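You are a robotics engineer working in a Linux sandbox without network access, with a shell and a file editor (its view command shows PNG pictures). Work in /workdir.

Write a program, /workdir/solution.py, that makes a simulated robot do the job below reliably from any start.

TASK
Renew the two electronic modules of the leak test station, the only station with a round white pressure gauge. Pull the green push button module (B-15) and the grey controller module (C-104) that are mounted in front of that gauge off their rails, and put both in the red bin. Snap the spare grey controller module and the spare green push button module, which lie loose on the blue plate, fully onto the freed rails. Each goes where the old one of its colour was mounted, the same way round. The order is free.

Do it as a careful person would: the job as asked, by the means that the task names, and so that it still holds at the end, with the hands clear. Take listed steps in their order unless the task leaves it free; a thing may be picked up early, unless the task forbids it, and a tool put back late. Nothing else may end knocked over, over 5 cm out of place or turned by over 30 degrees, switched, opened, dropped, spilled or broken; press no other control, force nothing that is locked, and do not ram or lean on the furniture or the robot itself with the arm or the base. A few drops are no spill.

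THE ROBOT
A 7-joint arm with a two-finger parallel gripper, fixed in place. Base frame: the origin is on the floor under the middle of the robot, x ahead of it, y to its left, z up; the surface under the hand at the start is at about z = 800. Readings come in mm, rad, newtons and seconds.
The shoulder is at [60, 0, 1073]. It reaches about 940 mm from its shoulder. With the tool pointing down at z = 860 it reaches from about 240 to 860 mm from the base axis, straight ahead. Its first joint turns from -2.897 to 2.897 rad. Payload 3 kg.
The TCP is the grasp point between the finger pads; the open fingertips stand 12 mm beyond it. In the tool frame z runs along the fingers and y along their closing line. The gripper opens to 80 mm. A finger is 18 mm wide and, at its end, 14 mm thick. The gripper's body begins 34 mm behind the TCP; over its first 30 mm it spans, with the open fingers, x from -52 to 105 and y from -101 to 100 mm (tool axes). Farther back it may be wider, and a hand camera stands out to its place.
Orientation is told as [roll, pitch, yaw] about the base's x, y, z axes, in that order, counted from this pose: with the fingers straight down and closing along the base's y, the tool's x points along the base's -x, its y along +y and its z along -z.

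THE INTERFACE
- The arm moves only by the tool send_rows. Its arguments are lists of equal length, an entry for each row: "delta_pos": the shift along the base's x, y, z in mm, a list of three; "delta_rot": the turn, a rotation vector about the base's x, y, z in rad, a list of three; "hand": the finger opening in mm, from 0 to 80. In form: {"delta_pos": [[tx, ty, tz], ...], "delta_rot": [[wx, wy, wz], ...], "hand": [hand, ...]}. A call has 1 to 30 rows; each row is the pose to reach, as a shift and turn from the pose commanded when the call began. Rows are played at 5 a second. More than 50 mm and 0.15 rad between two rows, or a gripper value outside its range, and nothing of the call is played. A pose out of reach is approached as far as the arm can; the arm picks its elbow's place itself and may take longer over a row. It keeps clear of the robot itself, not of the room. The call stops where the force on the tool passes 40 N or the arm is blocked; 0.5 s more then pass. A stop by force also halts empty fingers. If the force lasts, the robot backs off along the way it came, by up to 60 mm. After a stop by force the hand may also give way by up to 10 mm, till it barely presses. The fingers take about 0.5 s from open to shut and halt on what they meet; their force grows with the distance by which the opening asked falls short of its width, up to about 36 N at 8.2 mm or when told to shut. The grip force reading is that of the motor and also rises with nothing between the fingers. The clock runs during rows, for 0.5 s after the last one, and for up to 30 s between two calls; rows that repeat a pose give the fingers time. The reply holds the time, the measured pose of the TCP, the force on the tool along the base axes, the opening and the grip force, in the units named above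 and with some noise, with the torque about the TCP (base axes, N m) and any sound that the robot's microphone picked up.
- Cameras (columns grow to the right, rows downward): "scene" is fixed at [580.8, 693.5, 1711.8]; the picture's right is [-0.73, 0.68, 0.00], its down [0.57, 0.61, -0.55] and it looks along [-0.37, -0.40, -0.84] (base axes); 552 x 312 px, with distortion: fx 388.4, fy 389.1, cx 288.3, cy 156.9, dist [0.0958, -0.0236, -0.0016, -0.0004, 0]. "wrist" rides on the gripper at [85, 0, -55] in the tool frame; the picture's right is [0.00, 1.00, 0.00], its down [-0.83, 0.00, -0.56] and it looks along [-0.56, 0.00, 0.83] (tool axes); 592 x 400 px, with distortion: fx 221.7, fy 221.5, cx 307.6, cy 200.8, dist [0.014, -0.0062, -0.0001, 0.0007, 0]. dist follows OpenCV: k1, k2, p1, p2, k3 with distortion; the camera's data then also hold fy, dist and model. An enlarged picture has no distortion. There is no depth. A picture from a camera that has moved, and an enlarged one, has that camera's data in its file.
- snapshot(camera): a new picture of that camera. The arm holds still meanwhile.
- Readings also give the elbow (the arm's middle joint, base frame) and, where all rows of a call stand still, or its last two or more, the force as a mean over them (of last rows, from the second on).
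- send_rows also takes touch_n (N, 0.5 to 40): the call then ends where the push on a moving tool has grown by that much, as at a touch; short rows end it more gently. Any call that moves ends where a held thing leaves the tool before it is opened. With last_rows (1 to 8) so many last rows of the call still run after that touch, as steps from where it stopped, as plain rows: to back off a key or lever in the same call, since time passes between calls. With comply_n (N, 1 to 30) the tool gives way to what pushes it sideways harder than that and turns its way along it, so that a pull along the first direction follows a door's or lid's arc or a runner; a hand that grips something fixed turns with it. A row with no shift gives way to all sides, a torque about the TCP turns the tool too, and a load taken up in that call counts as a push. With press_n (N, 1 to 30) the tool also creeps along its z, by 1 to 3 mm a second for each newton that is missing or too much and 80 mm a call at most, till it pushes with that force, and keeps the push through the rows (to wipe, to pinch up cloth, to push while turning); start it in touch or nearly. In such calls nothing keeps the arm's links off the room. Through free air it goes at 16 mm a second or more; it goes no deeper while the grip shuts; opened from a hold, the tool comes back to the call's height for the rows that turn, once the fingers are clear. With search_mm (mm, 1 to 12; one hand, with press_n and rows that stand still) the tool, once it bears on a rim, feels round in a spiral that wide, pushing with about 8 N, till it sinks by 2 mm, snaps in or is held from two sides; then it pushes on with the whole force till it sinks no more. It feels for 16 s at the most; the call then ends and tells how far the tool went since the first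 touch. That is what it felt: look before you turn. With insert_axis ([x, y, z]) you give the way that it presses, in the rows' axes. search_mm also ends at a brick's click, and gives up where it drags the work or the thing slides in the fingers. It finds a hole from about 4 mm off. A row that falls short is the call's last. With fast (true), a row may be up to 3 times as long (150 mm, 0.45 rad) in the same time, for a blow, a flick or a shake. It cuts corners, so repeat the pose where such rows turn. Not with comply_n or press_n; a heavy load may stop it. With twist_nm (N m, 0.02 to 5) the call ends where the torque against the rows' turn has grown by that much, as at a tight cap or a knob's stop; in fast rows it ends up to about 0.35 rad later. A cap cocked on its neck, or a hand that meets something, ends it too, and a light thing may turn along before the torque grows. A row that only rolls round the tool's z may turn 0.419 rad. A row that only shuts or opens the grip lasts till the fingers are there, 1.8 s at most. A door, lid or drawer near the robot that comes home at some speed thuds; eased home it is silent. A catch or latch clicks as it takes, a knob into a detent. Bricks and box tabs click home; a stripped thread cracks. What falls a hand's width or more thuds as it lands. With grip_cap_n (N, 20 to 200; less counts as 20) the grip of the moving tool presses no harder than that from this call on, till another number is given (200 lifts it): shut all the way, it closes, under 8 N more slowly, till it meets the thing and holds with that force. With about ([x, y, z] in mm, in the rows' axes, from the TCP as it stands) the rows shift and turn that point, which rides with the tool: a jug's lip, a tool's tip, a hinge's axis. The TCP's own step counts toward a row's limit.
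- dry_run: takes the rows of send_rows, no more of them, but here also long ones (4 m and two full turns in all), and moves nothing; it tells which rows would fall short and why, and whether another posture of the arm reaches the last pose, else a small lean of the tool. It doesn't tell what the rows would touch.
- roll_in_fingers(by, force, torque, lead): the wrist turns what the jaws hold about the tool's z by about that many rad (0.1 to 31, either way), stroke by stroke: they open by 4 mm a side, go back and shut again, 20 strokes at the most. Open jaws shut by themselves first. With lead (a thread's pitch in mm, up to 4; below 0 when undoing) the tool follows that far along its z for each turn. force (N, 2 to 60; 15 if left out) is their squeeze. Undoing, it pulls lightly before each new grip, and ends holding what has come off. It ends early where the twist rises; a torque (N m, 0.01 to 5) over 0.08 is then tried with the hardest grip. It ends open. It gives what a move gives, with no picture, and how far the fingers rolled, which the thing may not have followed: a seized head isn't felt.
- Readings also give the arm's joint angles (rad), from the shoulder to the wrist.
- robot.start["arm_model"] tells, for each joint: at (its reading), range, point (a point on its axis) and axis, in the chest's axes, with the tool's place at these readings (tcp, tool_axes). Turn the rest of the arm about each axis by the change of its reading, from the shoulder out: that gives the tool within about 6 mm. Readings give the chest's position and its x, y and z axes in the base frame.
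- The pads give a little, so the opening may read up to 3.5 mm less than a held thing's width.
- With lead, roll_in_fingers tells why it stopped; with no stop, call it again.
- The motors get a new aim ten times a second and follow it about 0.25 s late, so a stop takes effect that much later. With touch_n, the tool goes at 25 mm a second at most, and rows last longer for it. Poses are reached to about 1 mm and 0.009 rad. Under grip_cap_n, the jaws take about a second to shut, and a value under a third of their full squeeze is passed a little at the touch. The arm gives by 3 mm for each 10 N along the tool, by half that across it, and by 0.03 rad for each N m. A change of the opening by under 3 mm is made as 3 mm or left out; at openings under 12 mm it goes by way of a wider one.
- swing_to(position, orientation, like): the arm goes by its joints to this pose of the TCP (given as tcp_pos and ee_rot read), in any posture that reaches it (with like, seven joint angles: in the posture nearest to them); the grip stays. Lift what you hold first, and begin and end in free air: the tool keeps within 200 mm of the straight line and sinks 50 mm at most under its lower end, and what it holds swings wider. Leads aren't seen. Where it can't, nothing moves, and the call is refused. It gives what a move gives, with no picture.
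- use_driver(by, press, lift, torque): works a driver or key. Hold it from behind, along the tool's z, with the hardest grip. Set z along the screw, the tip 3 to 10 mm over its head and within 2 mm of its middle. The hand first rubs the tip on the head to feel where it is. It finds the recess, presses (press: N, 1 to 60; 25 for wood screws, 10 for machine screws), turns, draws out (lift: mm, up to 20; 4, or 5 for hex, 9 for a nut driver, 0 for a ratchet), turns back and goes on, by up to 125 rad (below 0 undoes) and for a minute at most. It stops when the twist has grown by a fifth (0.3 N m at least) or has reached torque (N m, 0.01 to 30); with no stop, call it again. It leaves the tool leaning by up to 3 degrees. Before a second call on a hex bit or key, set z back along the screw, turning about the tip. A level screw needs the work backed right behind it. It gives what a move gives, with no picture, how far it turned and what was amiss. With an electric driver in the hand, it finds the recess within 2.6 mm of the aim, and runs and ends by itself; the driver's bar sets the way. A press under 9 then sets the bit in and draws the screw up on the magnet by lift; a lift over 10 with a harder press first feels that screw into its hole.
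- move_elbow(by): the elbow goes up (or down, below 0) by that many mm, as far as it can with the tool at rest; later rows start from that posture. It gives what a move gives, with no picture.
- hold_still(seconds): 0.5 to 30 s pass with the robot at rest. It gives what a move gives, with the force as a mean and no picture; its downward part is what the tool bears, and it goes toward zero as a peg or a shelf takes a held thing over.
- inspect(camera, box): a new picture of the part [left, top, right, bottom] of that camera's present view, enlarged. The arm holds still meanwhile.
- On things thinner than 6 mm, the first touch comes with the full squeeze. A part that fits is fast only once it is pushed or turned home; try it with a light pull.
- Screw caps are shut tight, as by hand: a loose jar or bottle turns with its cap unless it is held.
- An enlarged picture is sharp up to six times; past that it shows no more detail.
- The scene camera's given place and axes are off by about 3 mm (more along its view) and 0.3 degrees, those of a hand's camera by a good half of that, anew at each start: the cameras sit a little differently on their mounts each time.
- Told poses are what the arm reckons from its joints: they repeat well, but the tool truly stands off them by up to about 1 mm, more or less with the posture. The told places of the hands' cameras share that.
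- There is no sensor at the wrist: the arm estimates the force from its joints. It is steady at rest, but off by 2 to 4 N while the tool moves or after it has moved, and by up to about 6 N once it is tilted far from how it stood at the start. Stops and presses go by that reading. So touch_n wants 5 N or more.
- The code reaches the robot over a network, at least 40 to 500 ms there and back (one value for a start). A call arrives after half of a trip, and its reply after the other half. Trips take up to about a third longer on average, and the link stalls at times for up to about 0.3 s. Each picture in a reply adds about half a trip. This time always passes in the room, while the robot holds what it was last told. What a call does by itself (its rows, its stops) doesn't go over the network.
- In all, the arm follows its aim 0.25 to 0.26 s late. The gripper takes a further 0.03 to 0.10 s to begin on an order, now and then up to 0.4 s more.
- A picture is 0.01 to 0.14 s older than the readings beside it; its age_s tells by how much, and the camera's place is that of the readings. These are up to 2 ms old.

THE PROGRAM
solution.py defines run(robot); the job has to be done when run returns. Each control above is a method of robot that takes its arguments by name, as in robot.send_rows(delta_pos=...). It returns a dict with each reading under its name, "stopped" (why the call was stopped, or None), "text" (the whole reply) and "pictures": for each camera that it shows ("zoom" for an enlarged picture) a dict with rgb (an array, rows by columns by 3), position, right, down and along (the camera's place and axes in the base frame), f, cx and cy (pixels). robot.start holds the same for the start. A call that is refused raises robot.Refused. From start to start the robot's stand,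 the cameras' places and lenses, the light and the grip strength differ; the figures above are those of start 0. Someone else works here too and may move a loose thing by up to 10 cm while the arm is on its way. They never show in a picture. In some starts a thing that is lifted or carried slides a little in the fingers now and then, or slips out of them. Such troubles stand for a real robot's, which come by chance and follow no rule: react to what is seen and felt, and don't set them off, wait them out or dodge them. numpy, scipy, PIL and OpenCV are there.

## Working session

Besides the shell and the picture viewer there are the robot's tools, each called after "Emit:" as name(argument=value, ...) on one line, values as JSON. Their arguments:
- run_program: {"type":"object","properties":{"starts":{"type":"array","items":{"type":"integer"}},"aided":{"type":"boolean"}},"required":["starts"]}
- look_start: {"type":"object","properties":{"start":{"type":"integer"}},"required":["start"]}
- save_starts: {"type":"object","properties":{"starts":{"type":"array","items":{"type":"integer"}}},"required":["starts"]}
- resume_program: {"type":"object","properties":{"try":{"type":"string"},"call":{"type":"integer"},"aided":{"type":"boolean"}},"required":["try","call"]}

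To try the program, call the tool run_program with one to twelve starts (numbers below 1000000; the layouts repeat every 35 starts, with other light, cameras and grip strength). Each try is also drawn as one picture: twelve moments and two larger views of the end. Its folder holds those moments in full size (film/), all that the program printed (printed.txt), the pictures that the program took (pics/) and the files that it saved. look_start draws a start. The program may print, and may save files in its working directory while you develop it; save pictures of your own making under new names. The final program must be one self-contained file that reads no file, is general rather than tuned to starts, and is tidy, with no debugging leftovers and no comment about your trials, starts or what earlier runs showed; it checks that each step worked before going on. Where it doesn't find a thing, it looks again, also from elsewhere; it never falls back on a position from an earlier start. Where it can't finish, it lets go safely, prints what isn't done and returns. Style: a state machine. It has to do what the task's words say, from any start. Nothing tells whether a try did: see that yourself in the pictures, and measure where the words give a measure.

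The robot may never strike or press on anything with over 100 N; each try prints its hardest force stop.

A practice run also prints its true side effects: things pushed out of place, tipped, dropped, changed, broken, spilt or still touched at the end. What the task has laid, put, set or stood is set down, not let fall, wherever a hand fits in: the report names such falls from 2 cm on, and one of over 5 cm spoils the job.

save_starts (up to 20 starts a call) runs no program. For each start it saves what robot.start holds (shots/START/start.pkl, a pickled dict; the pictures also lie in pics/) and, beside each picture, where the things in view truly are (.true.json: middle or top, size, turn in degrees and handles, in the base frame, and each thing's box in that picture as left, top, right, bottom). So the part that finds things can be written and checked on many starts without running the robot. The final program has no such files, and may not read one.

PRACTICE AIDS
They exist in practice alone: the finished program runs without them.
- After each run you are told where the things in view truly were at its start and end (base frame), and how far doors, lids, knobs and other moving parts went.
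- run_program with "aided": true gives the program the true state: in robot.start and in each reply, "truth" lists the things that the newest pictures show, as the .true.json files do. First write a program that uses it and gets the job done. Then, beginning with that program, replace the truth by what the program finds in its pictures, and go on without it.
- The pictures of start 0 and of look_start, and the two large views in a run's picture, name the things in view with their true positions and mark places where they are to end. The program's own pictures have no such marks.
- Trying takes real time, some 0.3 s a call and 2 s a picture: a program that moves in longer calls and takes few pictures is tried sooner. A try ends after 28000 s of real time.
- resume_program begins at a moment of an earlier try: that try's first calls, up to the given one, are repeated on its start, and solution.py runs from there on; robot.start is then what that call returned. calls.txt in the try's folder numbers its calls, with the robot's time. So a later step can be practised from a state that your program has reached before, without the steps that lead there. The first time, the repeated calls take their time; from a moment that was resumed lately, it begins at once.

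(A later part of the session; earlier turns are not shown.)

View /workdir/tmp/m_wrist0.png

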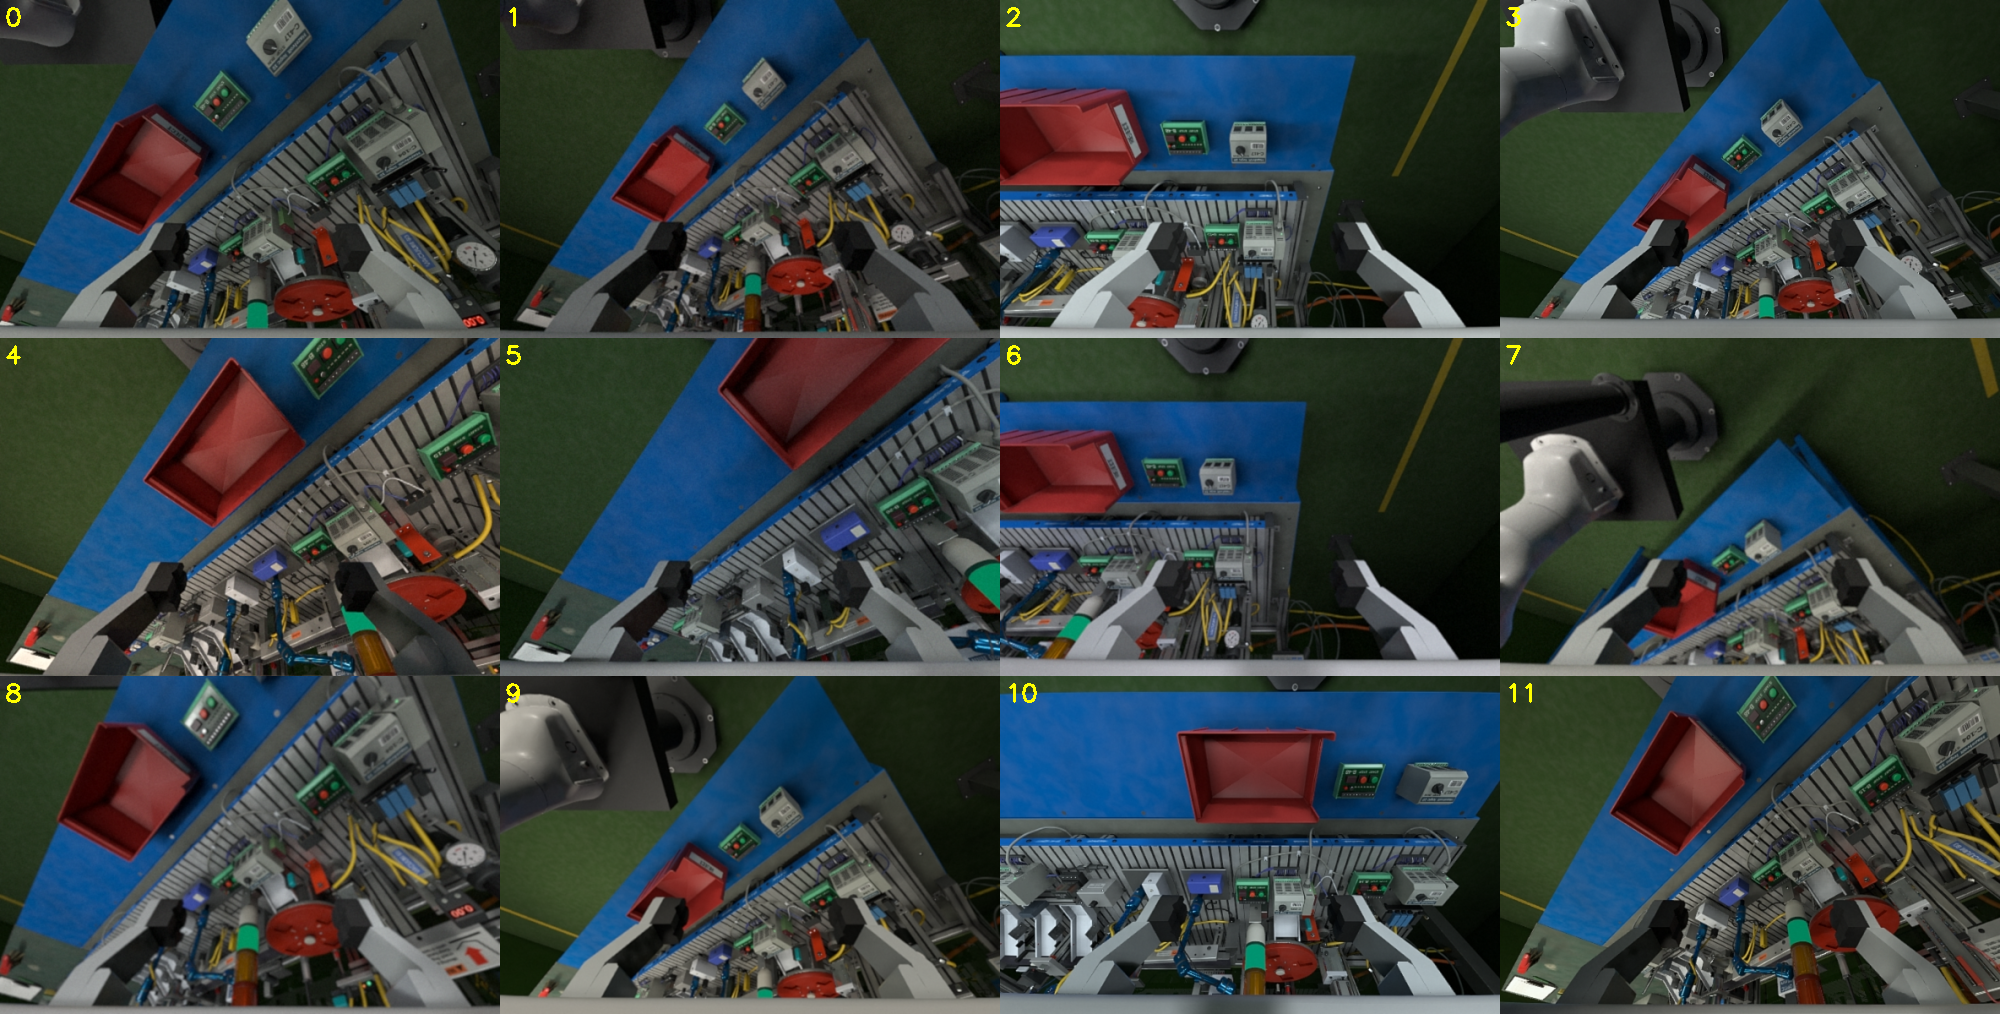

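View /workdir/tmp/m_scene0.png

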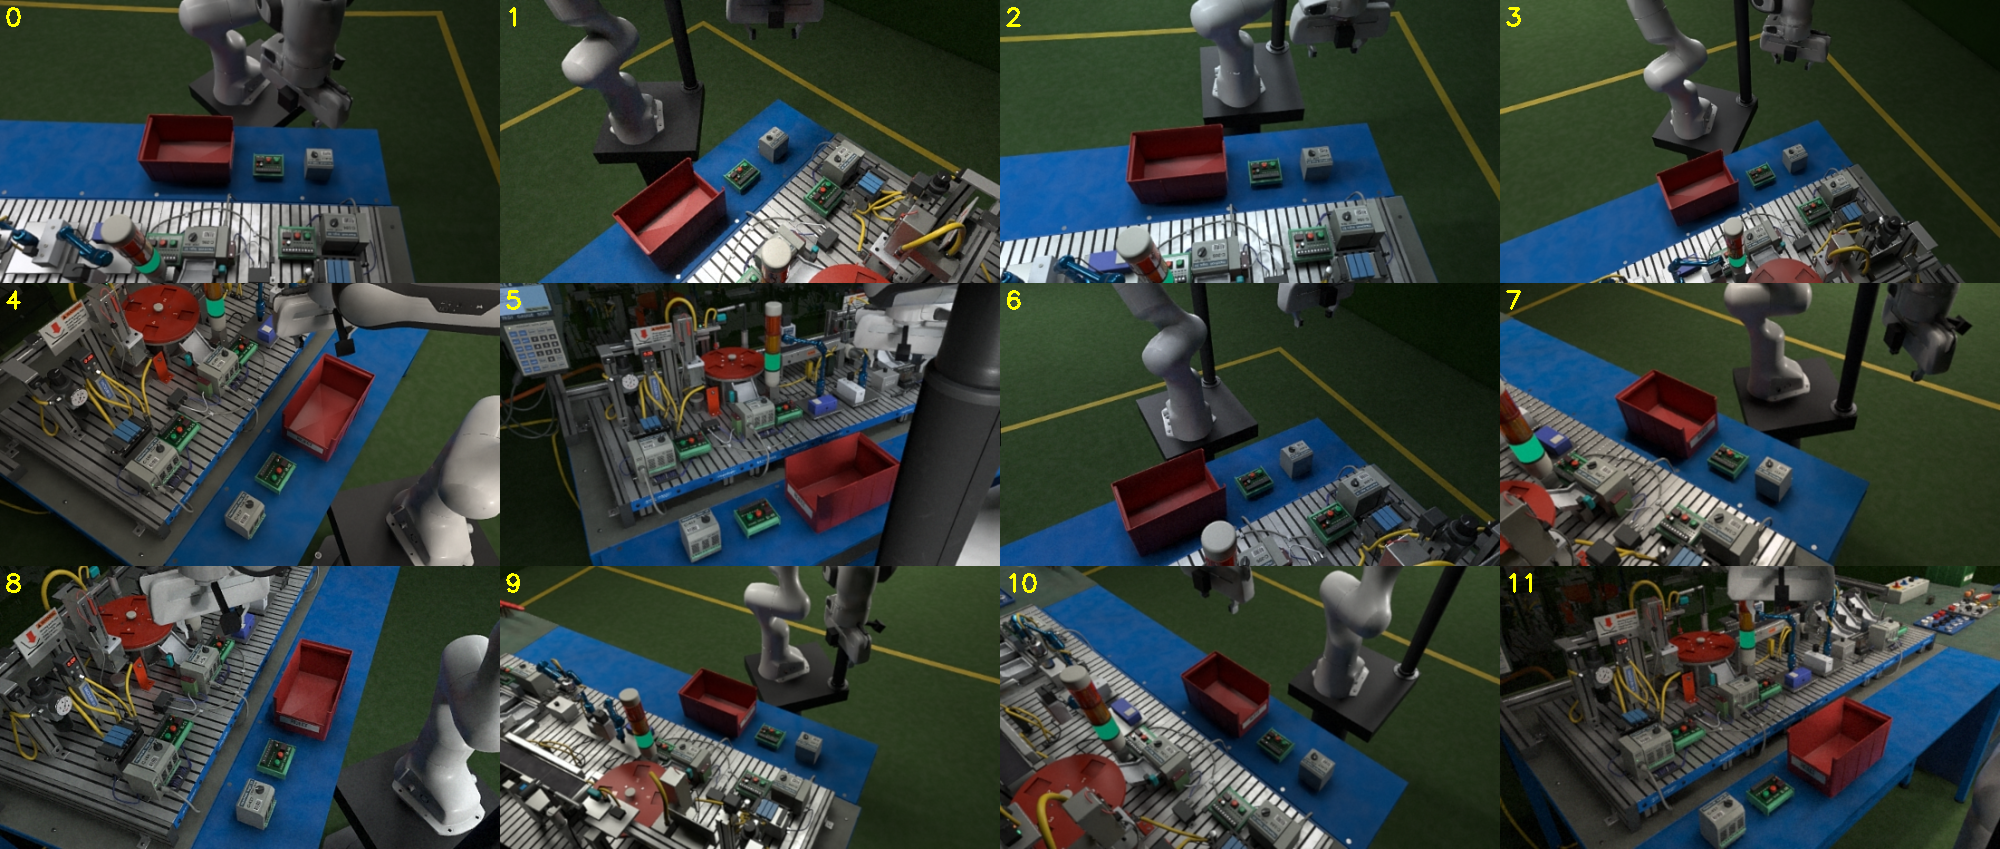

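```bash
cd /workdir; cat > xlib.py <<'EOF'
import numpy as np, cv2, pickle, os
from scipy.spatial.transform import Rotation as Rot
R0=np.diag([-1.,1.,-1.])
def rot_of(r): return Rot.from_euler('xyz',r['ee_rot']).as_matrix()@R0
def tool(yaw,pitch=0.,roll=0.):
    return Rot.from_euler('z',yaw).as_matrix()@Rot.from_euler('y',pitch).as_matrix()@Rot.from_euler('x',roll).as_matrix()@R0
class Arm:
    def __init__(s,robot):
        s.robot=robot; s.r=robot.start; s.hand=80. if s.r['gripper_width']>78 else 0.; s.n=0
    @property
    def p(s): return np.array(s.r['tcp_pos'],float)
    @property
    def R(s): return rot_of(s.r)
    def show(s,tag=''):
        r=s.r; print(tag,'t',r['time_s'],'p',r['tcp_pos'],'rot',r['ee_rot'],'F',r['wrist_force'],'T',r['torque'],'w',r['gripper_width'],'gf',r['gripper_force'],'stop',r['stopped'])
    def move(s,p,R=None,step=40.,hand=None,hold=0,**kw):
        if hand is not None: s.hand=hand
        d=np.array(p,float)-s.p
        w=np.zeros(3) if R is None else Rot.from_matrix(R@s.R.T).as_rotvec()
        n=int(max(1,np.ceil(np.linalg.norm(d)/step),np.ceil(np.linalg.norm(w)/0.14)))
        while n+hold>30:
            k=25
            s.r=s.robot.send_rows(delta_pos=[(d*(i+1)/n).tolist() for i in range(k)],delta_rot=[(w*(i+1)/n).tolist() for i in range(k)],hand=[s.hand]*k,**kw)
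            if s.r['stopped']: return s.r
            d=d*(n-k)/n; w=w*(n-k)/n; n-=k
        f=[(i+1)/n for i in range(n)]+[1.]*hold
        s.r=s.robot.send_rows(delta_pos=[(d*x).tolist() for x in f],delta_rot=[(w*x).tolist() for x in f],hand=[s.hand]*len(f),**kw)
        return s.r
    def grip(s,h,n=4,**kw):
        s.hand=h
        s.r=s.robot.send_rows(delta_pos=[[0,0,0]]*n,delta_rot=[[0,0,0]]*n,hand=[h]*n,**kw); return s.r
    def save(s,r,name):
        pickle.dump({k:v for k,v in r.items()},open(name+'.pkl','wb'))
        for c,p in r['pictures'].items(): cv2.imwrite(f'{name}_{c}.png',p['rgb'][:,:,::-1])
EOF
cat > solution.py <<'EOF'
import sys; sys.path.insert(0,'/workdir')
from xlib import *
def run(robot):
    a=Arm(robot)
    a.move([520,150,1120],tool(0)); a.show()
    print(a.r['text']); print(a.r['pictures'].keys())
    r=robot.snapshot(camera='wrist'); a.save(r,'v0'); print(r['text']); print(r.keys())
    r=robot.inspect(camera='wrist',box=[200,120,400,280]); a.save(r,'v0z'); print(r['text']); print({k:(v if k!='rgb' else v.shape) for k,v in r['pictures']['zoom'].items()})
    a.move([680,150,1040],tool(np.pi/2)); a.show()
    r=robot.snapshot(camera='wrist'); a.save(r,'v1')
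    r=robot.snapshot(camera='scene'); a.save(r,'v1s')
    a.move([680,150,1040],tool(0)); a.show()
    r=robot.snapshot(camera='wrist'); a.save(r,'v2')
    a.move([450,-50,1000],tool(0)); a.show()
    r=robot.snapshot(camera='scene'); a.save(r,'v3s')
    r=robot.inspect(camera='scene',box=[150,30,400,230]); a.save(r,'v3z')
    a.move([450,-50,1000],tool(np.pi/2)); a.show()
    r=robot.inspect(camera='scene',box=[150,30,400,230]); a.save(r,'v4z')
    r=robot.snapshot(camera='wrist'); a.save(r,'v4')
EOF
```

```text
(no output)
```

Emit:
run_program(starts=[2], aided=true)

```text
start 2: the program ran to its end; ended at 17 s after 14 calls; force stops 0; side effects: none; picture: runs/004_start2/film.png
truly, at the start (base frame, mm): push button module middle [692.0, 108.0, 901.0], turned -90.0 degrees; reject bin middle [425.0, -180.0, 862.0], turned 180.0 degrees; leak test controller rail middle [673.0, 200.0, 878.0], turned -90.0 degrees; controller module middle [667.0, 200.0, 917.0], turned -90.0 degrees; spare run switch middle [446.0, 165.0, 887.0], turned to 0.0 degrees (shut 0.0, open 70.0); controller module middle [447.0, 180.0, 841.0], turned -90.0 degrees; spare start button middle [441.0, 63.0, 843.0], slid to -0.0 (shut 0.0, open 3.0); spare stop button middle [441.0, 40.0, 843.0], slid to -0.0 (shut 0.0, open 3.0); leak test data plug middle [628.0, 248.0, 917.0], turned -90.0 degrees; leak test run switch middle [666.0, 185.0, 963.0], turned to 70.0 degrees (shut 0.0, open 70.0); push button module middle [450.0, 40.0, 825.0], turned -90.0 degrees; leak test data cable middle [589.0, 234.0, 847.0]; leak test start button middle [683.0, 131.0, 920.0], slid to -0.0 (shut 0.0, open 3.0); leak test stop button middle [683.0, 108.0, 920.0],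 slid to -0.0 (shut 0.0, open 3.0)
truly, at the end (base frame, mm): leak test button rail middle [695.0, 108.0, 878.0], turned -90.0 degrees; push button module middle [692.0, 108.0, 901.0], turned -90.0 degrees; reject bin middle [425.0, -180.0, 862.0], turned 180.0 degrees; leak test controller rail middle [673.0, 200.0, 878.0], turned -90.0 degrees; controller module middle [667.0, 200.0, 917.0], turned -90.0 degrees; spare stop button middle [441.0, 40.0, 843.0], slid to -0.0 (shut 0.0, open 3.0); spare start button middle [441.0, 63.0, 843.0], slid to -0.0 (shut 0.0, open 3.0); push button module middle [450.0, 40.0, 825.0], turned -90.0 degrees; gauging data cable middle [596.0, -45.0, 855.0]; gauging data plug middle [668.0, -58.0, 917.0], turned -90.0 degrees; spare run switch middle [446.0, 165.0, 887.0], turned to 0.0 degrees (shut 0.0, open 70.0); gauging run switch middle [706.0, -121.0, 963.0], turned to 70.0 degrees (shut 0.0, open 70.0); controller module middle [707.0, -106.0, 917.0], turned -90.0 degrees; controller module middle [447.0, 180.0, 841.0], turned -90.0 degrees; leak test stop button middle [683.0, 108.0, 920.0], slid to -0.0 (shut 0.0, open 3.0); gauging start button middle [706.0, -171.0, 920.0], slid to -0.0 (shut 0.0, open 3.0)
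truly, parts that move: spare run switch turns from 0 (shut) to 70 (open) degrees: 0 at the start, 0 to 0 on the way, 0 at the end; spare start button slides from 0 (shut) to 3 (open) mm: -0 at the start, -0 to -0 on the way, -0 at the end; spare stop button slides from 0 (shut) to 3 (open) mm: -0 at the start, -0 to -0 on the way, -0 at the end; leak test run switch turns from 0 (shut) to 70 (open) degrees: 70 at the start, 70 to 70 on the way, 70 at the end; leak test start button slides from 0 (shut) to 3 (open) mm: -0 at the start, -0 to -0 on the way, -0 at the end; leak test stop button slides from 0 (shut) to 3 (open) mm: -0 at the start, -0 to -0 on the way, -0 at the end; test ram slides from 0 (shut) to 36 (open) mm: -0 at the start, -0 to -0 on the way, -0 at the end; gauging run switch turns from 0 (shut) to 70 (open) degrees: 70 at the start, 70 to 70 on the way, 70 at the end
 t 1.7 p [520.3, 149.3, 1120.1] rot [0.002, 0.003, 0.002] F [-0.7, 2.0, -1.2] T [0.16, 0.01, -0.05] w 80.1 gf 0.1 stop None
time_s: 1.7
tcp_pos: [520.3, 149.3, 1120.1]
ee_rot: [0.002, 0.003, 0.002]
wrist_force: [-0.7, 2.0, -1.2]
torque: [0.16, 0.01, -0.05]
gripper_width: 80.1
gripper_force: 0.1
joint angles: [0.449, -0.225, -0.126, 2.19, -0.028, 1.178, 0.333]
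elbow: [72.7, -5.0, 1399.0]
joints allow a turn about the tool's z of: [1.745, -4.014]
chest position: [0.0, -0.1, 1072.9]
chest axes: [[1.0, 0.0, 0.0001], [0.0, 1.0, 0.0001], [-0.0001, -0.0001, 1.0]]
dict_keys([])
taken
dict_keys(['stopped', 'text', 'taken', 'truth', 'pictures'])
2.50 times; it has an f, cx and cy of its own
{'position': array([ 435. ,  149.4, 1175.2]), 'right': array([-7.e-04,  1.e+00,  6.e-04]), 'down': array([8.275e-01, 2.000e-04, 5.615e-01]), 'along': array([ 0.5615,  0.0009, -0.8275]), 'f': 553.4, 'cx': 315.0, 'cy': 201.4, 'age_s': 0.015, 'rgb': (399, 592, 3)}
 t 5.7 p [679.9, 150.9, 1040.4] rot [-0.002, 0.0, 1.574] F [-0.4, 0.2, 0.3] T [0.28, -0.11, 0.0] w 80.1 gf 0.1 stop None
 t 9.7 p [680.0, 150.1, 1039.9] rot [-0.002, -0.005, -0.011] F [-0.4, 1.4, -0.9] T [0.04, -0.26, 0.16] w 80.1 gf 0.1 stop None
 t 12.4 p [448.8, -49.7, 999.2] rot [0.005, 0.0, 0.004] F [0.9, 1.8, 0.5] T [0.17, 0.21, 0.17] w 80.1 gf 0.1 stop None
 t 16.4 p [450.6, -50.6, 1000.6] rot [0.0, 0.0, 1.576] F [-1.0, -1.5, -0.4] T [0.32, -0.04, -0.04] w 80.1 gf 0.1 stop None
```

```bash
cd /workdir; ls runs/004_start2 runs/004_start2/*; cat runs/004_start2/calls.txt; cd runs/004_start2; python3 -c "
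import cv2,numpy as np,glob
def L(n): return cv2.imread(glob.glob('**/'+n+'.png',recursive=True)[0])
def pad(im):
    o=np.zeros((480,592,3),np.uint8); o[:im.shape[0],:im.shape[1]]=im[:480,:592]; return o
a=[pad(L(n)) for n in ['v0_wrist','v0z_zoom','v1_wrist','v3z_zoom','v4z_zoom','v4_wrist']]
cv2.imwrite('/workdir/tmp/a.png',np.vstack([np.hstack(a[:3]),np.hstack(a[3:])]))
"
```

```text
runs/004_start2/calls.txt
runs/004_start2/film.png
runs/004_start2/printed.txt
runs/004_start2/solution.py
runs/004_start2/v0.pkl
runs/004_start2/v0_wrist.png
runs/004_start2/v0z.pkl
runs/004_start2/v0z_zoom.png
runs/004_start2/v1.pkl
runs/004_start2/v1_wrist.png
runs/004_start2/v1s.pkl
runs/004_start2/v1s_scene.png
runs/004_start2/v2.pkl
runs/004_start2/v2_wrist.png
runs/004_start2/v3s.pkl
runs/004_start2/v3s_scene.png
runs/004_start2/v3z.pkl
runs/004_start2/v3z_zoom.png
runs/004_start2/v4.pkl
runs/004_start2/v4_wrist.png
runs/004_start2/v4z.pkl
runs/004_start2/v4z_zoom.png

runs/004_start2:
calls.txt
film
film.png
pics
printed.txt
solution.py
v0.pkl
v0_wrist.png
v0z.pkl
v0z_zoom.png
v1.pkl
v1_wrist.png
v1s.pkl
v1s_scene.png
v2.pkl
v2_wrist.png
v3s.pkl
v3s_scene.png
v3z.pkl
v3z_zoom.png
v4.pkl
v4_wrist.png
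v4z.pkl
v4z_zoom.png

runs/004_start2/film:
00_0s.png
01_0s.png
02_6s.png
03_6s.png
04_6s.png
05_6s.png
06_12s.png
07_12s.png
08_13s.png
09_13s.png
10_17s.png
11_17s.png

runs/004_start2/pics:
000_scene.json
000_scene.png
000_wrist.json
000_wrist.png
002_wrist.json
002_wrist.png
003_zoom.json
003_zoom.png
006_wrist.json
006_wrist.png
007_scene.json
007_scene.png
009_wrist.json
009_wrist.png
012_scene.json
012_scene.png
013_zoom.json
013_zoom.png
015_zoom.json
015_zoom.png
016_wrist.json
016_wrist.png
1 1.7 s send_rows
2 1.9 s snapshot
3 2.3 s inspect
4 5.7 s send_rows
5 5.9 s snapshot
6 6.4 s snapshot
7 9.7 s send_rows
8 9.9 s snapshot
9 12.4 s send_rows
10 12.7 s snapshot
11 13.1 s inspect
12 16.4 s send_rows
13 16.6 s inspect
14 17.0 s snapshot
```

View /workdir/tmp/a.png

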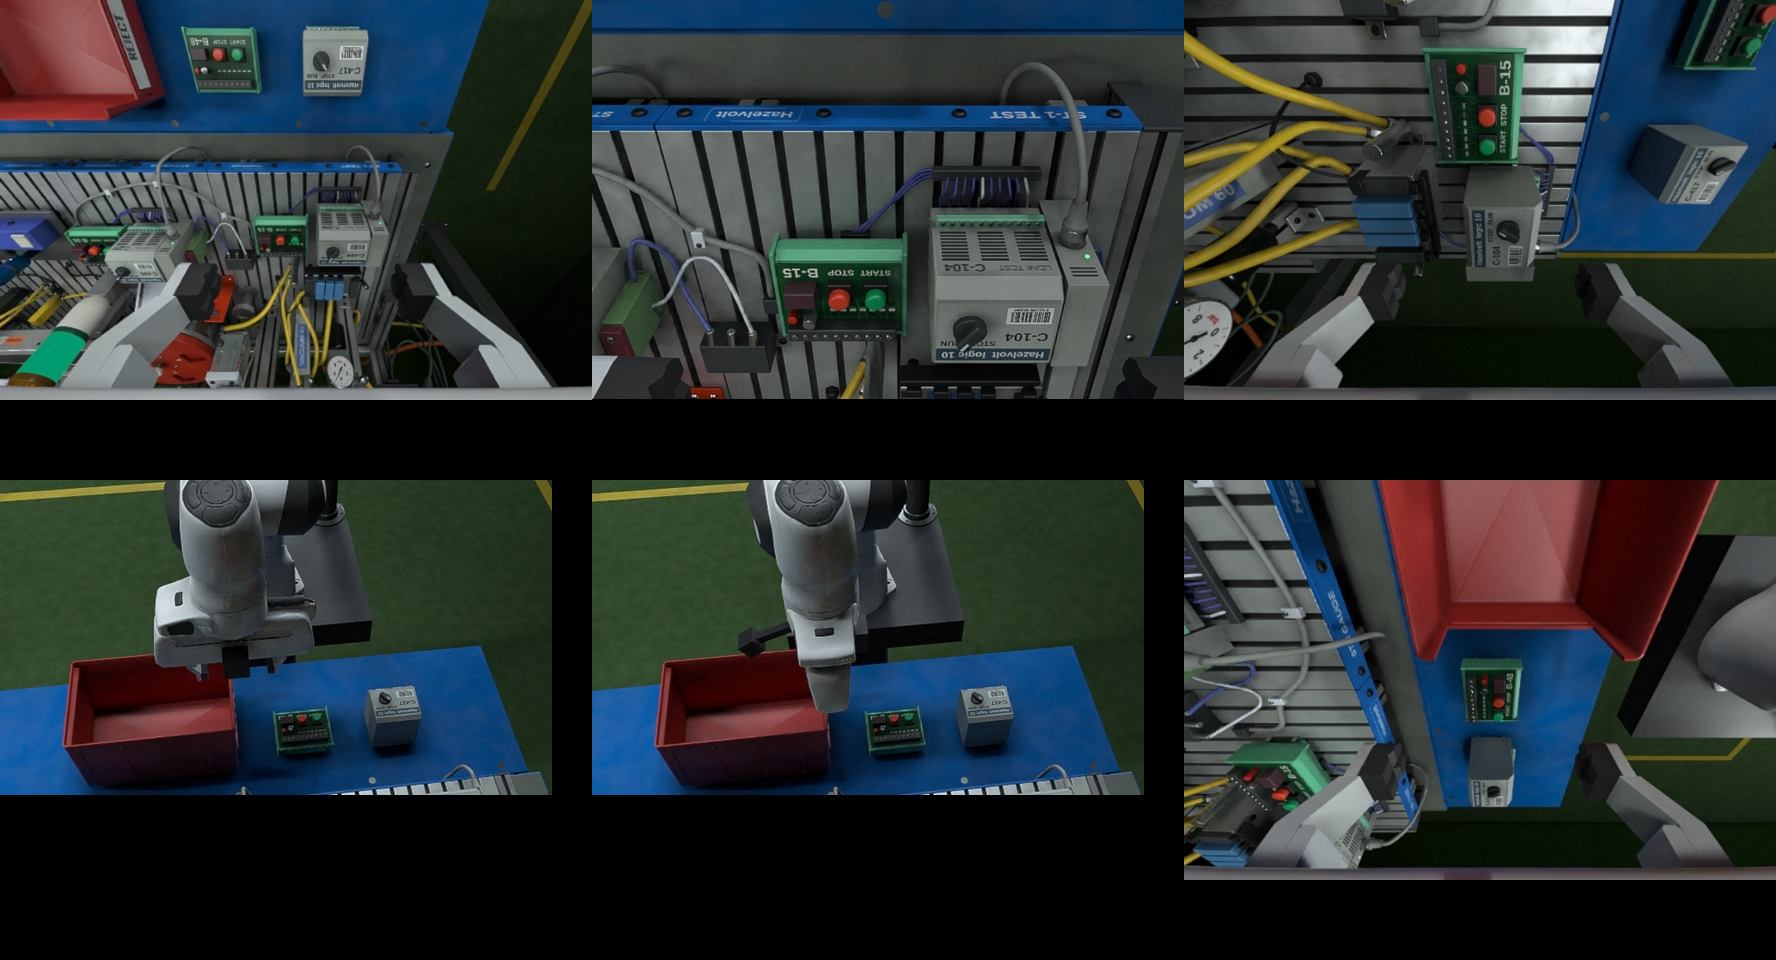

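```bash
cd /workdir; cat >> xlib.py <<'EOF'
def proj(p,X):
    X=np.atleast_2d(np.array(X,float))-p['position']
    z=X@p['along']; x=X@p['right']/z; y=X@p['down']/z
    if 'dist' in p:
        k1,k2,p1,p2,k3=p['dist']; r2=x*x+y*y; g=1+k1*r2+k2*r2*r2+k3*r2**3
        x,y=x*g+2*p1*x*y+p2*(r2+2*x*x), y*g+p1*(r2+2*y*y)+2*p2*x*y
    return np.c_[p['cx']+p['f']*x,p['cy']+p.get('fy',p['f'])*y]
def zoom_at(robot,cam,X,half,base=None):
    base=base or robot.snapshot(camera=cam)['pictures'][cam]
    u,v=proj(base,X)[0]; d=(np.array(X)-base['position'])@base['along']; h=half*base['f']/d
    H,W=base['rgb'].shape[:2]; w=h*W/H
    return robot.inspect(camera=cam,box=[int(max(0,u-w)),int(max(0,v-h)),int(min(W,u+w)),int(min(H,v+h))])
def look_pose(target,cam_pos,yaw=None,right=None):
    al=np.array(target,float)-cam_pos; al/=np.linalg.norm(al)
    y=np.array(right,float); y-=al*(y@al); y/=np.linalg.norm(y)
    dn=np.cross(al,y)
    x=-0.5618*al-0.8272*dn; z=0.8272*al-0.5618*dn
    R=np.c_[x,y,z]
    return np.array(cam_pos)-R@[85,0,-55],R
EOF
cat > solution.py <<'EOF'
import sys; sys.path.insert(0,'/workdir')
from xlib import *
def run(robot):
    a=Arm(robot)
    sc=robot.start['pictures']['scene']
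    P=np.array([560,0,1120.]); ray=P+[-40,0,40]-sc['position']; ray/=np.linalg.norm(ray)
    z=np.cross([0,1,0],ray); z/=np.linalg.norm(z); z*=-np.sign(z[2])
    y=ray; R=np.c_[np.cross(y,z),y,z]; print(R)
    a.move(P,tool(np.pi/2)); a.move(P,R,hold=2); a.show()
    r=zoom_at(robot,'scene',P-z*50,110,sc); r['pose']=(a.p,a.R); a.save(r,'h0')
    x=ray; R=np.c_[x,np.cross(z,x),z]
    a.move(P,R,hold=2); a.show()
    r=zoom_at(robot,'scene',P-z*50,110,sc); r['pose']=(a.p,a.R); a.save(r,'h1')
    a.move([560,100,1100],tool(0))
    for n,(tg,cp,rt,h) in enumerate([([692,108,915],[692,108,1130],[-1,0,0],65),([667,200,950],[667,200,1150],[-1,0,0],65),([700,150,910],[700,-30,1080],[-1,0,0],70),([690,150,910],[500,150,1040],[0,1,0],75),([450,40,830],[330,40,960],[0,1,0],55),([447,180,845],[320,180,980],[0,1,0],65),([450,40,830],[450,-80,1060],[-1,0,0],55)]):
        p,R=look_pose(tg,np.array(cp,float),right=rt); print(p)
        a.move([a.p[0],a.p[1],max(a.p[2],1060)]); a.move([p[0],p[1],max(p[2],1060)],R); a.move(p,R,hold=2); a.show()
        r=zoom_at(robot,'wrist',tg,h); a.save(r,f'c{n}')
EOF
```

```text
(no output)
```

Emit:
run_program(starts=[2])

```text
start 2: the program ran to its end; ended at 54 s after 41 calls; force stops 0; side effects: none; picture: runs/005_start2/film.png
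truly, at the start (base frame, mm): push button module middle [692.0, 108.0, 901.0], turned -90.0 degrees; reject bin middle [425.0, -180.0, 862.0], turned 180.0 degrees; leak test controller rail middle [673.0, 200.0, 878.0], turned -90.0 degrees; controller module middle [667.0, 200.0, 917.0], turned -90.0 degrees; spare run switch middle [446.0, 165.0, 887.0], turned to 0.0 degrees (shut 0.0, open 70.0); controller module middle [447.0, 180.0, 841.0], turned -90.0 degrees; spare start button middle [441.0, 63.0, 843.0], slid to -0.0 (shut 0.0, open 3.0); spare stop button middle [441.0, 40.0, 843.0], slid to -0.0 (shut 0.0, open 3.0); leak test data plug middle [628.0, 248.0, 917.0], turned -90.0 degrees; leak test run switch middle [666.0, 185.0, 963.0], turned to 70.0 degrees (shut 0.0, open 70.0); push button module middle [450.0, 40.0, 825.0], turned -90.0 degrees; leak test data cable middle [589.0, 234.0, 847.0]; leak test start button middle [683.0, 131.0, 920.0], slid to -0.0 (shut 0.0, open 3.0); leak test stop button middle [683.0, 108.0, 920.0], slid to -0.0 (shut 0.0, open 3.0)
truly, at the end (base frame, mm): leak test button rail middle [695.0, 108.0, 878.0], turned -90.0 degrees; push button module middle [692.0, 108.0, 901.0], turned -90.0 degrees; reject bin middle [425.0, -180.0, 862.0], turned 180.0 degrees; leak test controller rail middle [673.0, 200.0, 878.0], turned -90.0 degrees; controller module middle [667.0, 200.0, 917.0], turned -90.0 degrees; spare stop button middle [441.0, 40.0, 843.0], slid to -0.0 (shut 0.0, open 3.0); spare start button middle [441.0, 63.0, 843.0], slid to -0.0 (shut 0.0, open 3.0); push button module middle [450.0, 40.0, 825.0], turned -90.0 degrees; spare run switch middle [446.0, 165.0, 887.0], turned to 0.0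 degrees (shut 0.0, open 70.0); gauging data cable middle [596.0, -45.0, 855.0]; controller module middle [447.0, 180.0, 841.0], turned -90.0 degrees; gauging data plug middle [668.0, -58.0, 917.0], turned -90.0 degrees; leak test stop button middle [683.0, 108.0, 920.0], slid to -0.0 (shut 0.0, open 3.0); leak test start button middle [683.0, 131.0, 920.0], slid to -0.0 (shut 0.0, open 3.0); gauging run switch middle [706.0, -121.0, 963.0], turned to 70.0 degrees (shut 0.0, open 70.0); leak test run switch middle [666.0, 185.0, 963.0], turned to 70.0 degrees (shut 0.0, open 70.0)
truly, parts that move: spare run switch turns from 0 (shut) to 70 (open) degrees: 0 at the start, 0 to 0 on the way, 0 at the end; spare start button slides from 0 (shut) to 3 (open) mm: -0 at the start, -0 to -0 on the way, -0 at the end; spare stop button slides from 0 (shut) to 3 (open) mm: -0 at the start, -0 to -0 on the way, -0 at the end; leak test run switch turns from 0 (shut) to 70 (open) degrees: 70 at the start, 70 to 70 on the way, 70 at the end; leak test start button slides from 0 (shut) to 3 (open) mm: -0 at the start, -0 to -0 on the way, -0 at the end; leak test stop button slides from 0 (shut) to 3 (open) mm: -0 at the start, -0 to -0 on the way, -0 at the end; gauging run switch turns from 0 (shut) to 70 (open) degrees: 70 at the start, 70 to 70 on the way, 70 at the end; gauging start button slides from 0 (shut) to 3 (open) mm: -0 at the start, -0 to -0 on the way, -0 at the end
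[[-0.03798373 -0.66661856  0.74443061]
 [-0.9983806   0.05688743 -0.        ]
 [-0.04234875 -0.74322508 -0.66769983]]
 t 5.7 p [559.7, -0.1, 1119.4] rot [-0.841, -0.042, 1.527] F [1.2, -1.5, -0.4] T [0.61, 0.18, -0.03] w 80.1 gf 0.0 stop None
 t 9.7 p [559.8, 0.6, 1120.0] rot [0.063, -0.838, -0.085] F [1.5, -1.1, -0.7] T [0.58, 0.06, -0.07] w 80.1 gf 0.1 stop None
[ 692.     147.413 1036.751]
 t 17.8 p [691.4, 147.4, 1037.0] rot [-0.004, 0.6, 1.565] F [5.1, -2.0, -2.1] T [0.33, 0.28, -0.28] w 80.1 gf 0.1 stop None
[ 667.     239.413 1056.751]
 t 22.2 p [667.2, 239.3, 1057.1] rot [-0.004, 0.597, 1.576] F [2.9, -0.8, -1.0] T [0.23, -0.02, -0.04] w 80.1 gf 0.2 stop None
[ 700.           64.85514277 1044.62681156]
 t 27.6 p [700.2, 64.8, 1044.5] rot [0.003, -0.211, 1.571] F [-0.4, 1.4, 1.8] T [-0.08, 0.12, -0.08] w 80.1 gf 0.0 stop None
[ 599.21496397  150.         1019.87162464]
 t 34.0 p [598.8, 150.4, 1019.8] rot [0.0, -0.368, 0.002] F [1.2, 1.5, -0.1] T [0.22, -0.02, 0.03] w 80.1 gf 0.0 stop None
[422.20974946  40.         918.21336728]
 t 40.0 p [421.9, 39.8, 918.7] rot [-0.002, -0.143, 0.0] F [1.5, 0.5, 1.8] T [0.23, 0.23, -0.12] w 80.1 gf 0.0 stop None
[412.60066631 180.         939.08695601]
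 t 46.0 p [412.7, 179.6, 939.5] rot [-0.002, -0.162, 0.003] F [0.6, 0.9, -1.0] T [0.15, 0.1, -0.2] w 80.1 gf 0.1 stop None
[450.         -1.9232139 995.5579637]
 t 53.5 p [449.4, -1.3, 995.4] rot [0.0, 0.114, 1.569] F [1.7, 0.4, -0.4] T [0.06, 0.29, 0.04] w 80.1 gf 0.0 stop None
```

```bash
cd /workdir; cat > mont.py <<'EOF'
import cv2,numpy as np,sys
def mont(ims,cols,out,scale=1.0):
    ims=[cv2.imread(i) if isinstance(i,str) else i for i in ims]
    if scale!=1: ims=[cv2.resize(i,None,fx=scale,fy=scale,interpolation=cv2.INTER_AREA if scale<1 else cv2.INTER_CUBIC) for i in ims]
    h=max(i.shape[0] for i in ims); w=max(i.shape[1] for i in ims)
    rows=(len(ims)+cols-1)//cols
    o=np.zeros((rows*h,cols*w,3),np.uint8)
    for k,i in enumerate(ims):
        if i.ndim==2: i=cv2.cvtColor(i,cv2.COLOR_GRAY2BGR)
        o[k//cols*h:k//cols*h+i.shape[0],k%cols*w:k%cols*w+i.shape[1]]=i
    cv2.imwrite(out,o)
if __name__=='__main__':
    mont(sys.argv[3:],int(sys.argv[1]),'/workdir/tmp/a.png',float(sys.argv[2]))
EOF
cd runs/005_start2; python3 - <<'EOF'
import sys; sys.path.insert(0,'/workdir')
from xlib import *; from mont import mont
ims=[]
for n,ax in (('h0',0),('h1',1)):
    r=pickle.load(open(n+'.pkl','rb')); p=r['pictures']['zoom']; P,R=r['pose']
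    im=cv2.resize(p['rgb'][:,:,::-1],None,fx=2,fy=2,interpolation=cv2.INTER_CUBIC); im=cv2.convertScaleAbs(im,alpha=1.6)
    for a in range(-120,121,20):
        for z in range(-140,21,20):
            t=np.zeros(3); t[ax]=a; t[2]=z
            u=proj(p,P+R@t)[0]*2+0.5
            cv2.circle(im,(int(u[0]),int(u[1])),4 if (a==0 or z==0) else 2,(0,255,255),-1)
    ims.append(im[:,150:-150])
mont(ims,2,'/workdir/tmp/a.png')
mont([f'c{n}_zoom.png' for n in (0,1,2,3,4,5)],3,'/workdir/tmp/b.png')
EOF
```

```text
(no output)
```

View /workdir/tmp/a.png

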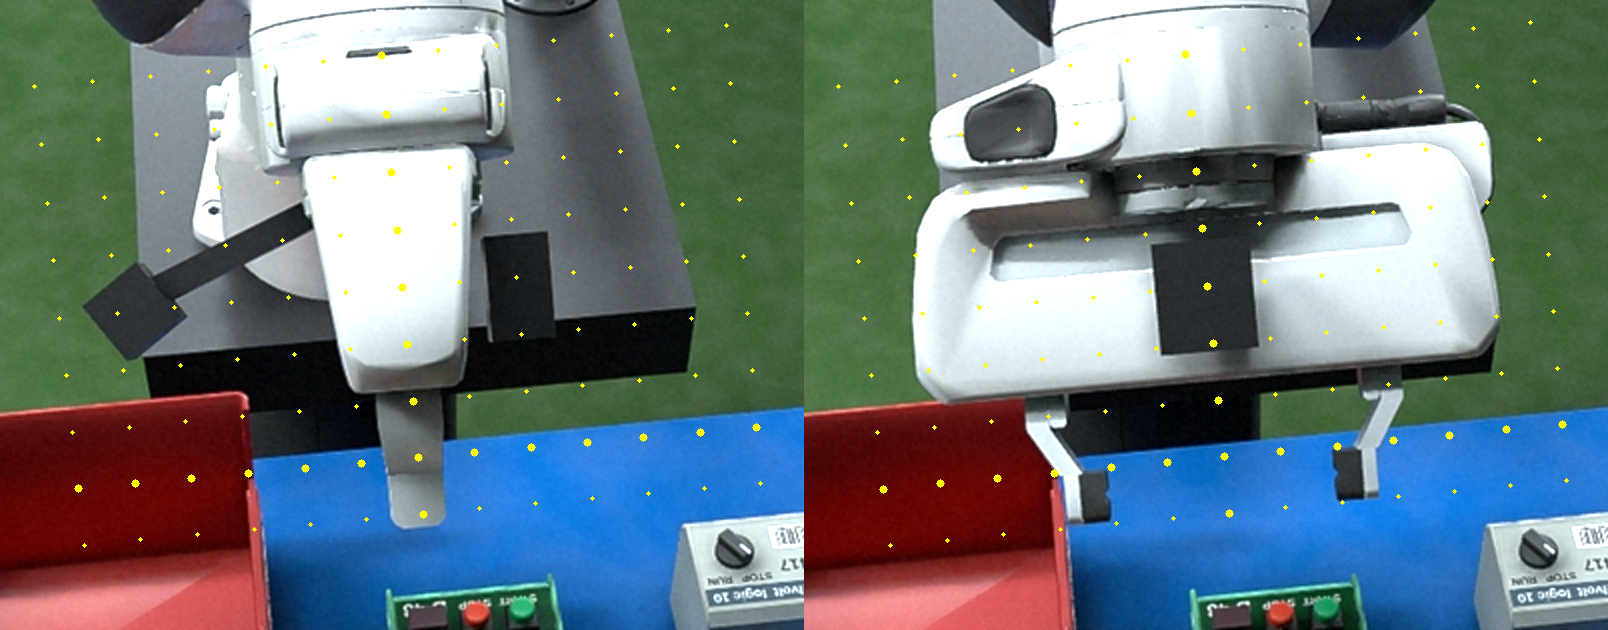

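View /workdir/tmp/b.png

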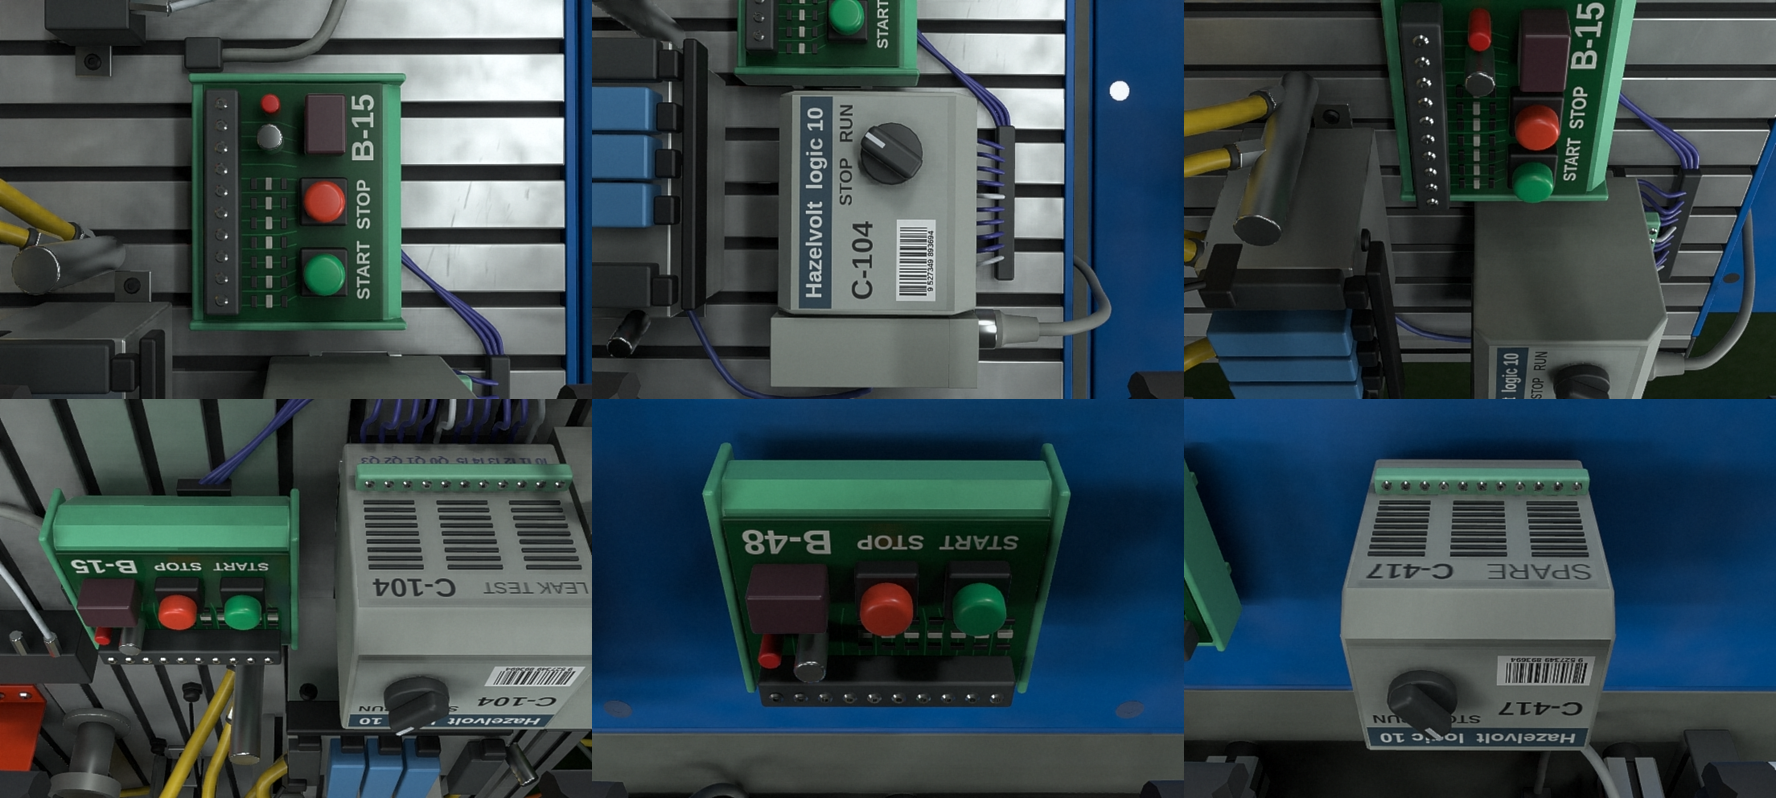

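```bash
cd /workdir; cat >> xlib.py <<'EOF'
def ray(p,uv):
    uv=np.array(uv,float)
    if 'dist' in p:
        K=np.array([[p['f'],0,p['cx']],[0,p['fy'],p['cy']],[0,0,1]]); x,y=cv2.undistortPoints(uv.reshape(1,1,2),K,np.array(p['dist'])).ravel()
    else: x,y=(uv[0]-p['cx'])/p['f'],(uv[1]-p['cy'])/p['f']
    d=p['along']+x*p['right']+y*p['down']; return d/np.linalg.norm(d)
def tri(*obs):
    A=np.zeros((3,3)); b=np.zeros(3)
    for p,uv in obs:
        d=ray(p,uv); M=np.eye(3)-np.outer(d,d); A+=M; b+=M@p['position']
    X=np.linalg.solve(A,b)
    return X.round(1),[round(float(np.linalg.norm(proj(p,X)[0]-uv)),1) for p,uv in obs]
def onz(p,uv,z):
    d=ray(p,uv); return (p['position']+d*(z-p['position'][2])/d[2]).round(1)
def pic(path,c='zoom'): return pickle.load(open(path,'rb'))['pictures'][c]
EOF
cd runs/005_start2; python3 - <<'EOF'
import sys; sys.path.insert(0,'/workdir')
from xlib import *
c=[pic(f'c{i}.pkl') for i in range(7)]
print('post top',tri((c[0],(38,270)),(c[2],(74,224)),(c[3],(246,354))))
print('red btn',tri((c[0],(325,201)),(c[2],(353,130)),(c[3],(177,215))))
print('green btn',tri((c[0],(324,275)),(c[2],(349,184)),(c[3],(243,215))))
print('cap',tri((c[0],(269,137)),(c[2],(296,84))))
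print('end plate front left',tri((c[0],(404,328)),(c[2],(424,199)),(c[3],(296,136))))
print('end plate back left',tri((c[0],(191,328)),(c[2],(217,199))))
print('ctrl top back right',tri((c[1],(190,95)),(c[2],(293,345)),(c[3],(342,327))))
print('ctrl top front right',tri((c[1],(355,95)),(c[2],(462,343)),(c[3],(352,256))))
print('valve blue',tri((c[1],(66,88)),(c[2],(170,311))))
print('term strip hole', tri((c[0],(222,301)),(c[2],(249,202)),(c[3],(269,260))))
for z in (958,):
    for uv in [(190,95),(355,95),(355,312),(190,312),(385,100),(385,310)]: print(uv,onz(c[1],uv,z))
for uv in [(191,75),(404,75),(404,328),(191,328),(195,200),(400,200)]: print(uv,onz(c[0],uv,902))
EOF
```

```text
post top (array([766.4, 127.1, 941.1]), [2.2, 0.6, 1.6])
red btn (array([683.3, 107.6, 921.2]), [1.9, 2.1, 3.1])
green btn (array([683.5, 131. , 920.8]), [2.3, 0.9, 2.7])
cap (array([700.7,  88.2, 925.1]), [0.5, 0.5])
end plate front left (array([655.7, 150.3, 908.4]), [3.0, 2.6, 4.7])
end plate back left (array([728.2, 150.7, 908.9]), [0.8, 0.8])
ctrl top back right (array([701.3, 166.4, 956.8]), [1.9, 5.0, 5.3])
ctrl top front right (array([648.4, 165.9, 957.5]), [4.1, 3.4, 4.6])
valve blue (array([742.9, 163.4, 947.7]), [2.7, 2.7])
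term strip hole (array([716. , 139. , 921.1]), [2.5, 0.8, 2.4])
(190, 95) [701.  167.2 958. ]
(355, 95) [649.3 166.9 958. ]
(355, 312) [648.8 234.9 958. ]
(190, 312) [700.5 235.2 958. ]
(385, 100) [639.9 168.4 958. ]
(385, 310) [639.5 234.2 958. ]
(191, 75) [728.9  64.5 902. ]
(404, 75) [655.1  64.7 902. ]
(404, 328) [655.5 152.2 902. ]
(191, 328) [729.1 152.  902. ]
(195, 200) [727.6 107.7 902. ]
(400, 200) [656.7 108.  902. ]
```

```bash
cd /workdir; cat > solution.py <<'EOF'
import sys; sys.path.insert(0,'/workdir')
from xlib import *
def tr(r,names=('module',)):
    for t in r.get('truth',[]):
        if any(n in t['name'] for n in names): print('   ',t['name'],t['centre'],t.get('yaw'),t.get('tilt'),t.get('size'),t.get('foot_top_z'))
def run(robot):
    a=Arm(robot); R=tool(np.pi/2)
    a.move([669.5,200,1060],R,hold=2); a.move([669.5,200,985],R,hold=2); a.show()
    a.save(robot.snapshot(camera='wrist'),'a0')
    a.move([669.5,200,942],R,step=10,touch_n=8,hold=2); a.show('down')
    a.save(robot.snapshot(camera='wrist'),'a1')
    a.grip(0,6); a.show('grip'); print(a.r['text'])
    for i in range(10):
        a.r=robot.send_rows(delta_pos=[[0,0,2]]*3,delta_rot=[[0,0,0]]*3,hand=[0]*3); a.show('pull')
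        if 'sound' in a.r['text'] or 'click' in a.r['text']: print(a.r['text'])
    r=robot.snapshot(camera='wrist'); a.save(r,'a2'); tr(r)
    a.move([669.5,200,1060],R,step=20); a.show()
    r=robot.snapshot(camera='wrist'); a.save(r,'a3'); tr(r)
    a.move([425,-180,1060],tool(0)); a.show()
    r=robot.snapshot(camera='wrist'); a.save(r,'a4'); tr(r)
    a.move([425,-170,960],tool(0)); a.show()
    a.move([425,-170,860],tool(0),step=10,touch_n=6); a.show('bin'); print(a.r['text'])
    r=robot.snapshot(camera='scene'); a.save(r,'a5'); tr(r)
    a.grip(80,4); a.show(); print(a.r['text'])
    a.move([425,-170,1060],tool(0)); a.show()
    r=robot.snapshot(camera='wrist'); a.save(r,'a6'); tr(r,('module','bin'))
    p,Rr=look_pose([673,200,880],np.array([673,200,1120.]),right=[-1,0,0])
    a.move([p[0],p[1],1060],Rr);a.move(p,Rr,hold=2)
    r=zoom_at(robot,'wrist',[673,200,880],65); a.save(r,'a7'); tr(r,('module','rail'))
    a.move([692,100,1060],R,hold=2); a.move([692,100,950],R,hold=2); a.show()
    a.move([692,100,900],R,step=10,touch_n=6,hold=2); a.show('down')
    a.save(robot.snapshot(camera='wrist'),'a8')
    a.grip(0,6); a.show('grip')
    for i in range(10):
        a.r=robot.send_rows(delta_pos=[[0,0,2]]*3,delta_rot=[[0,0,0]]*3,hand=[0]*3); a.show('pull')
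        if 'sound' in a.r['text'] or 'click' in a.r['text']: print(a.r['text'])
    a.move([692,100,1060],R,step=20); a.show()
    r=robot.snapshot(camera='wrist'); a.save(r,'a9'); tr(r,('module','rail'))
EOF
```

```text
(no output)
```

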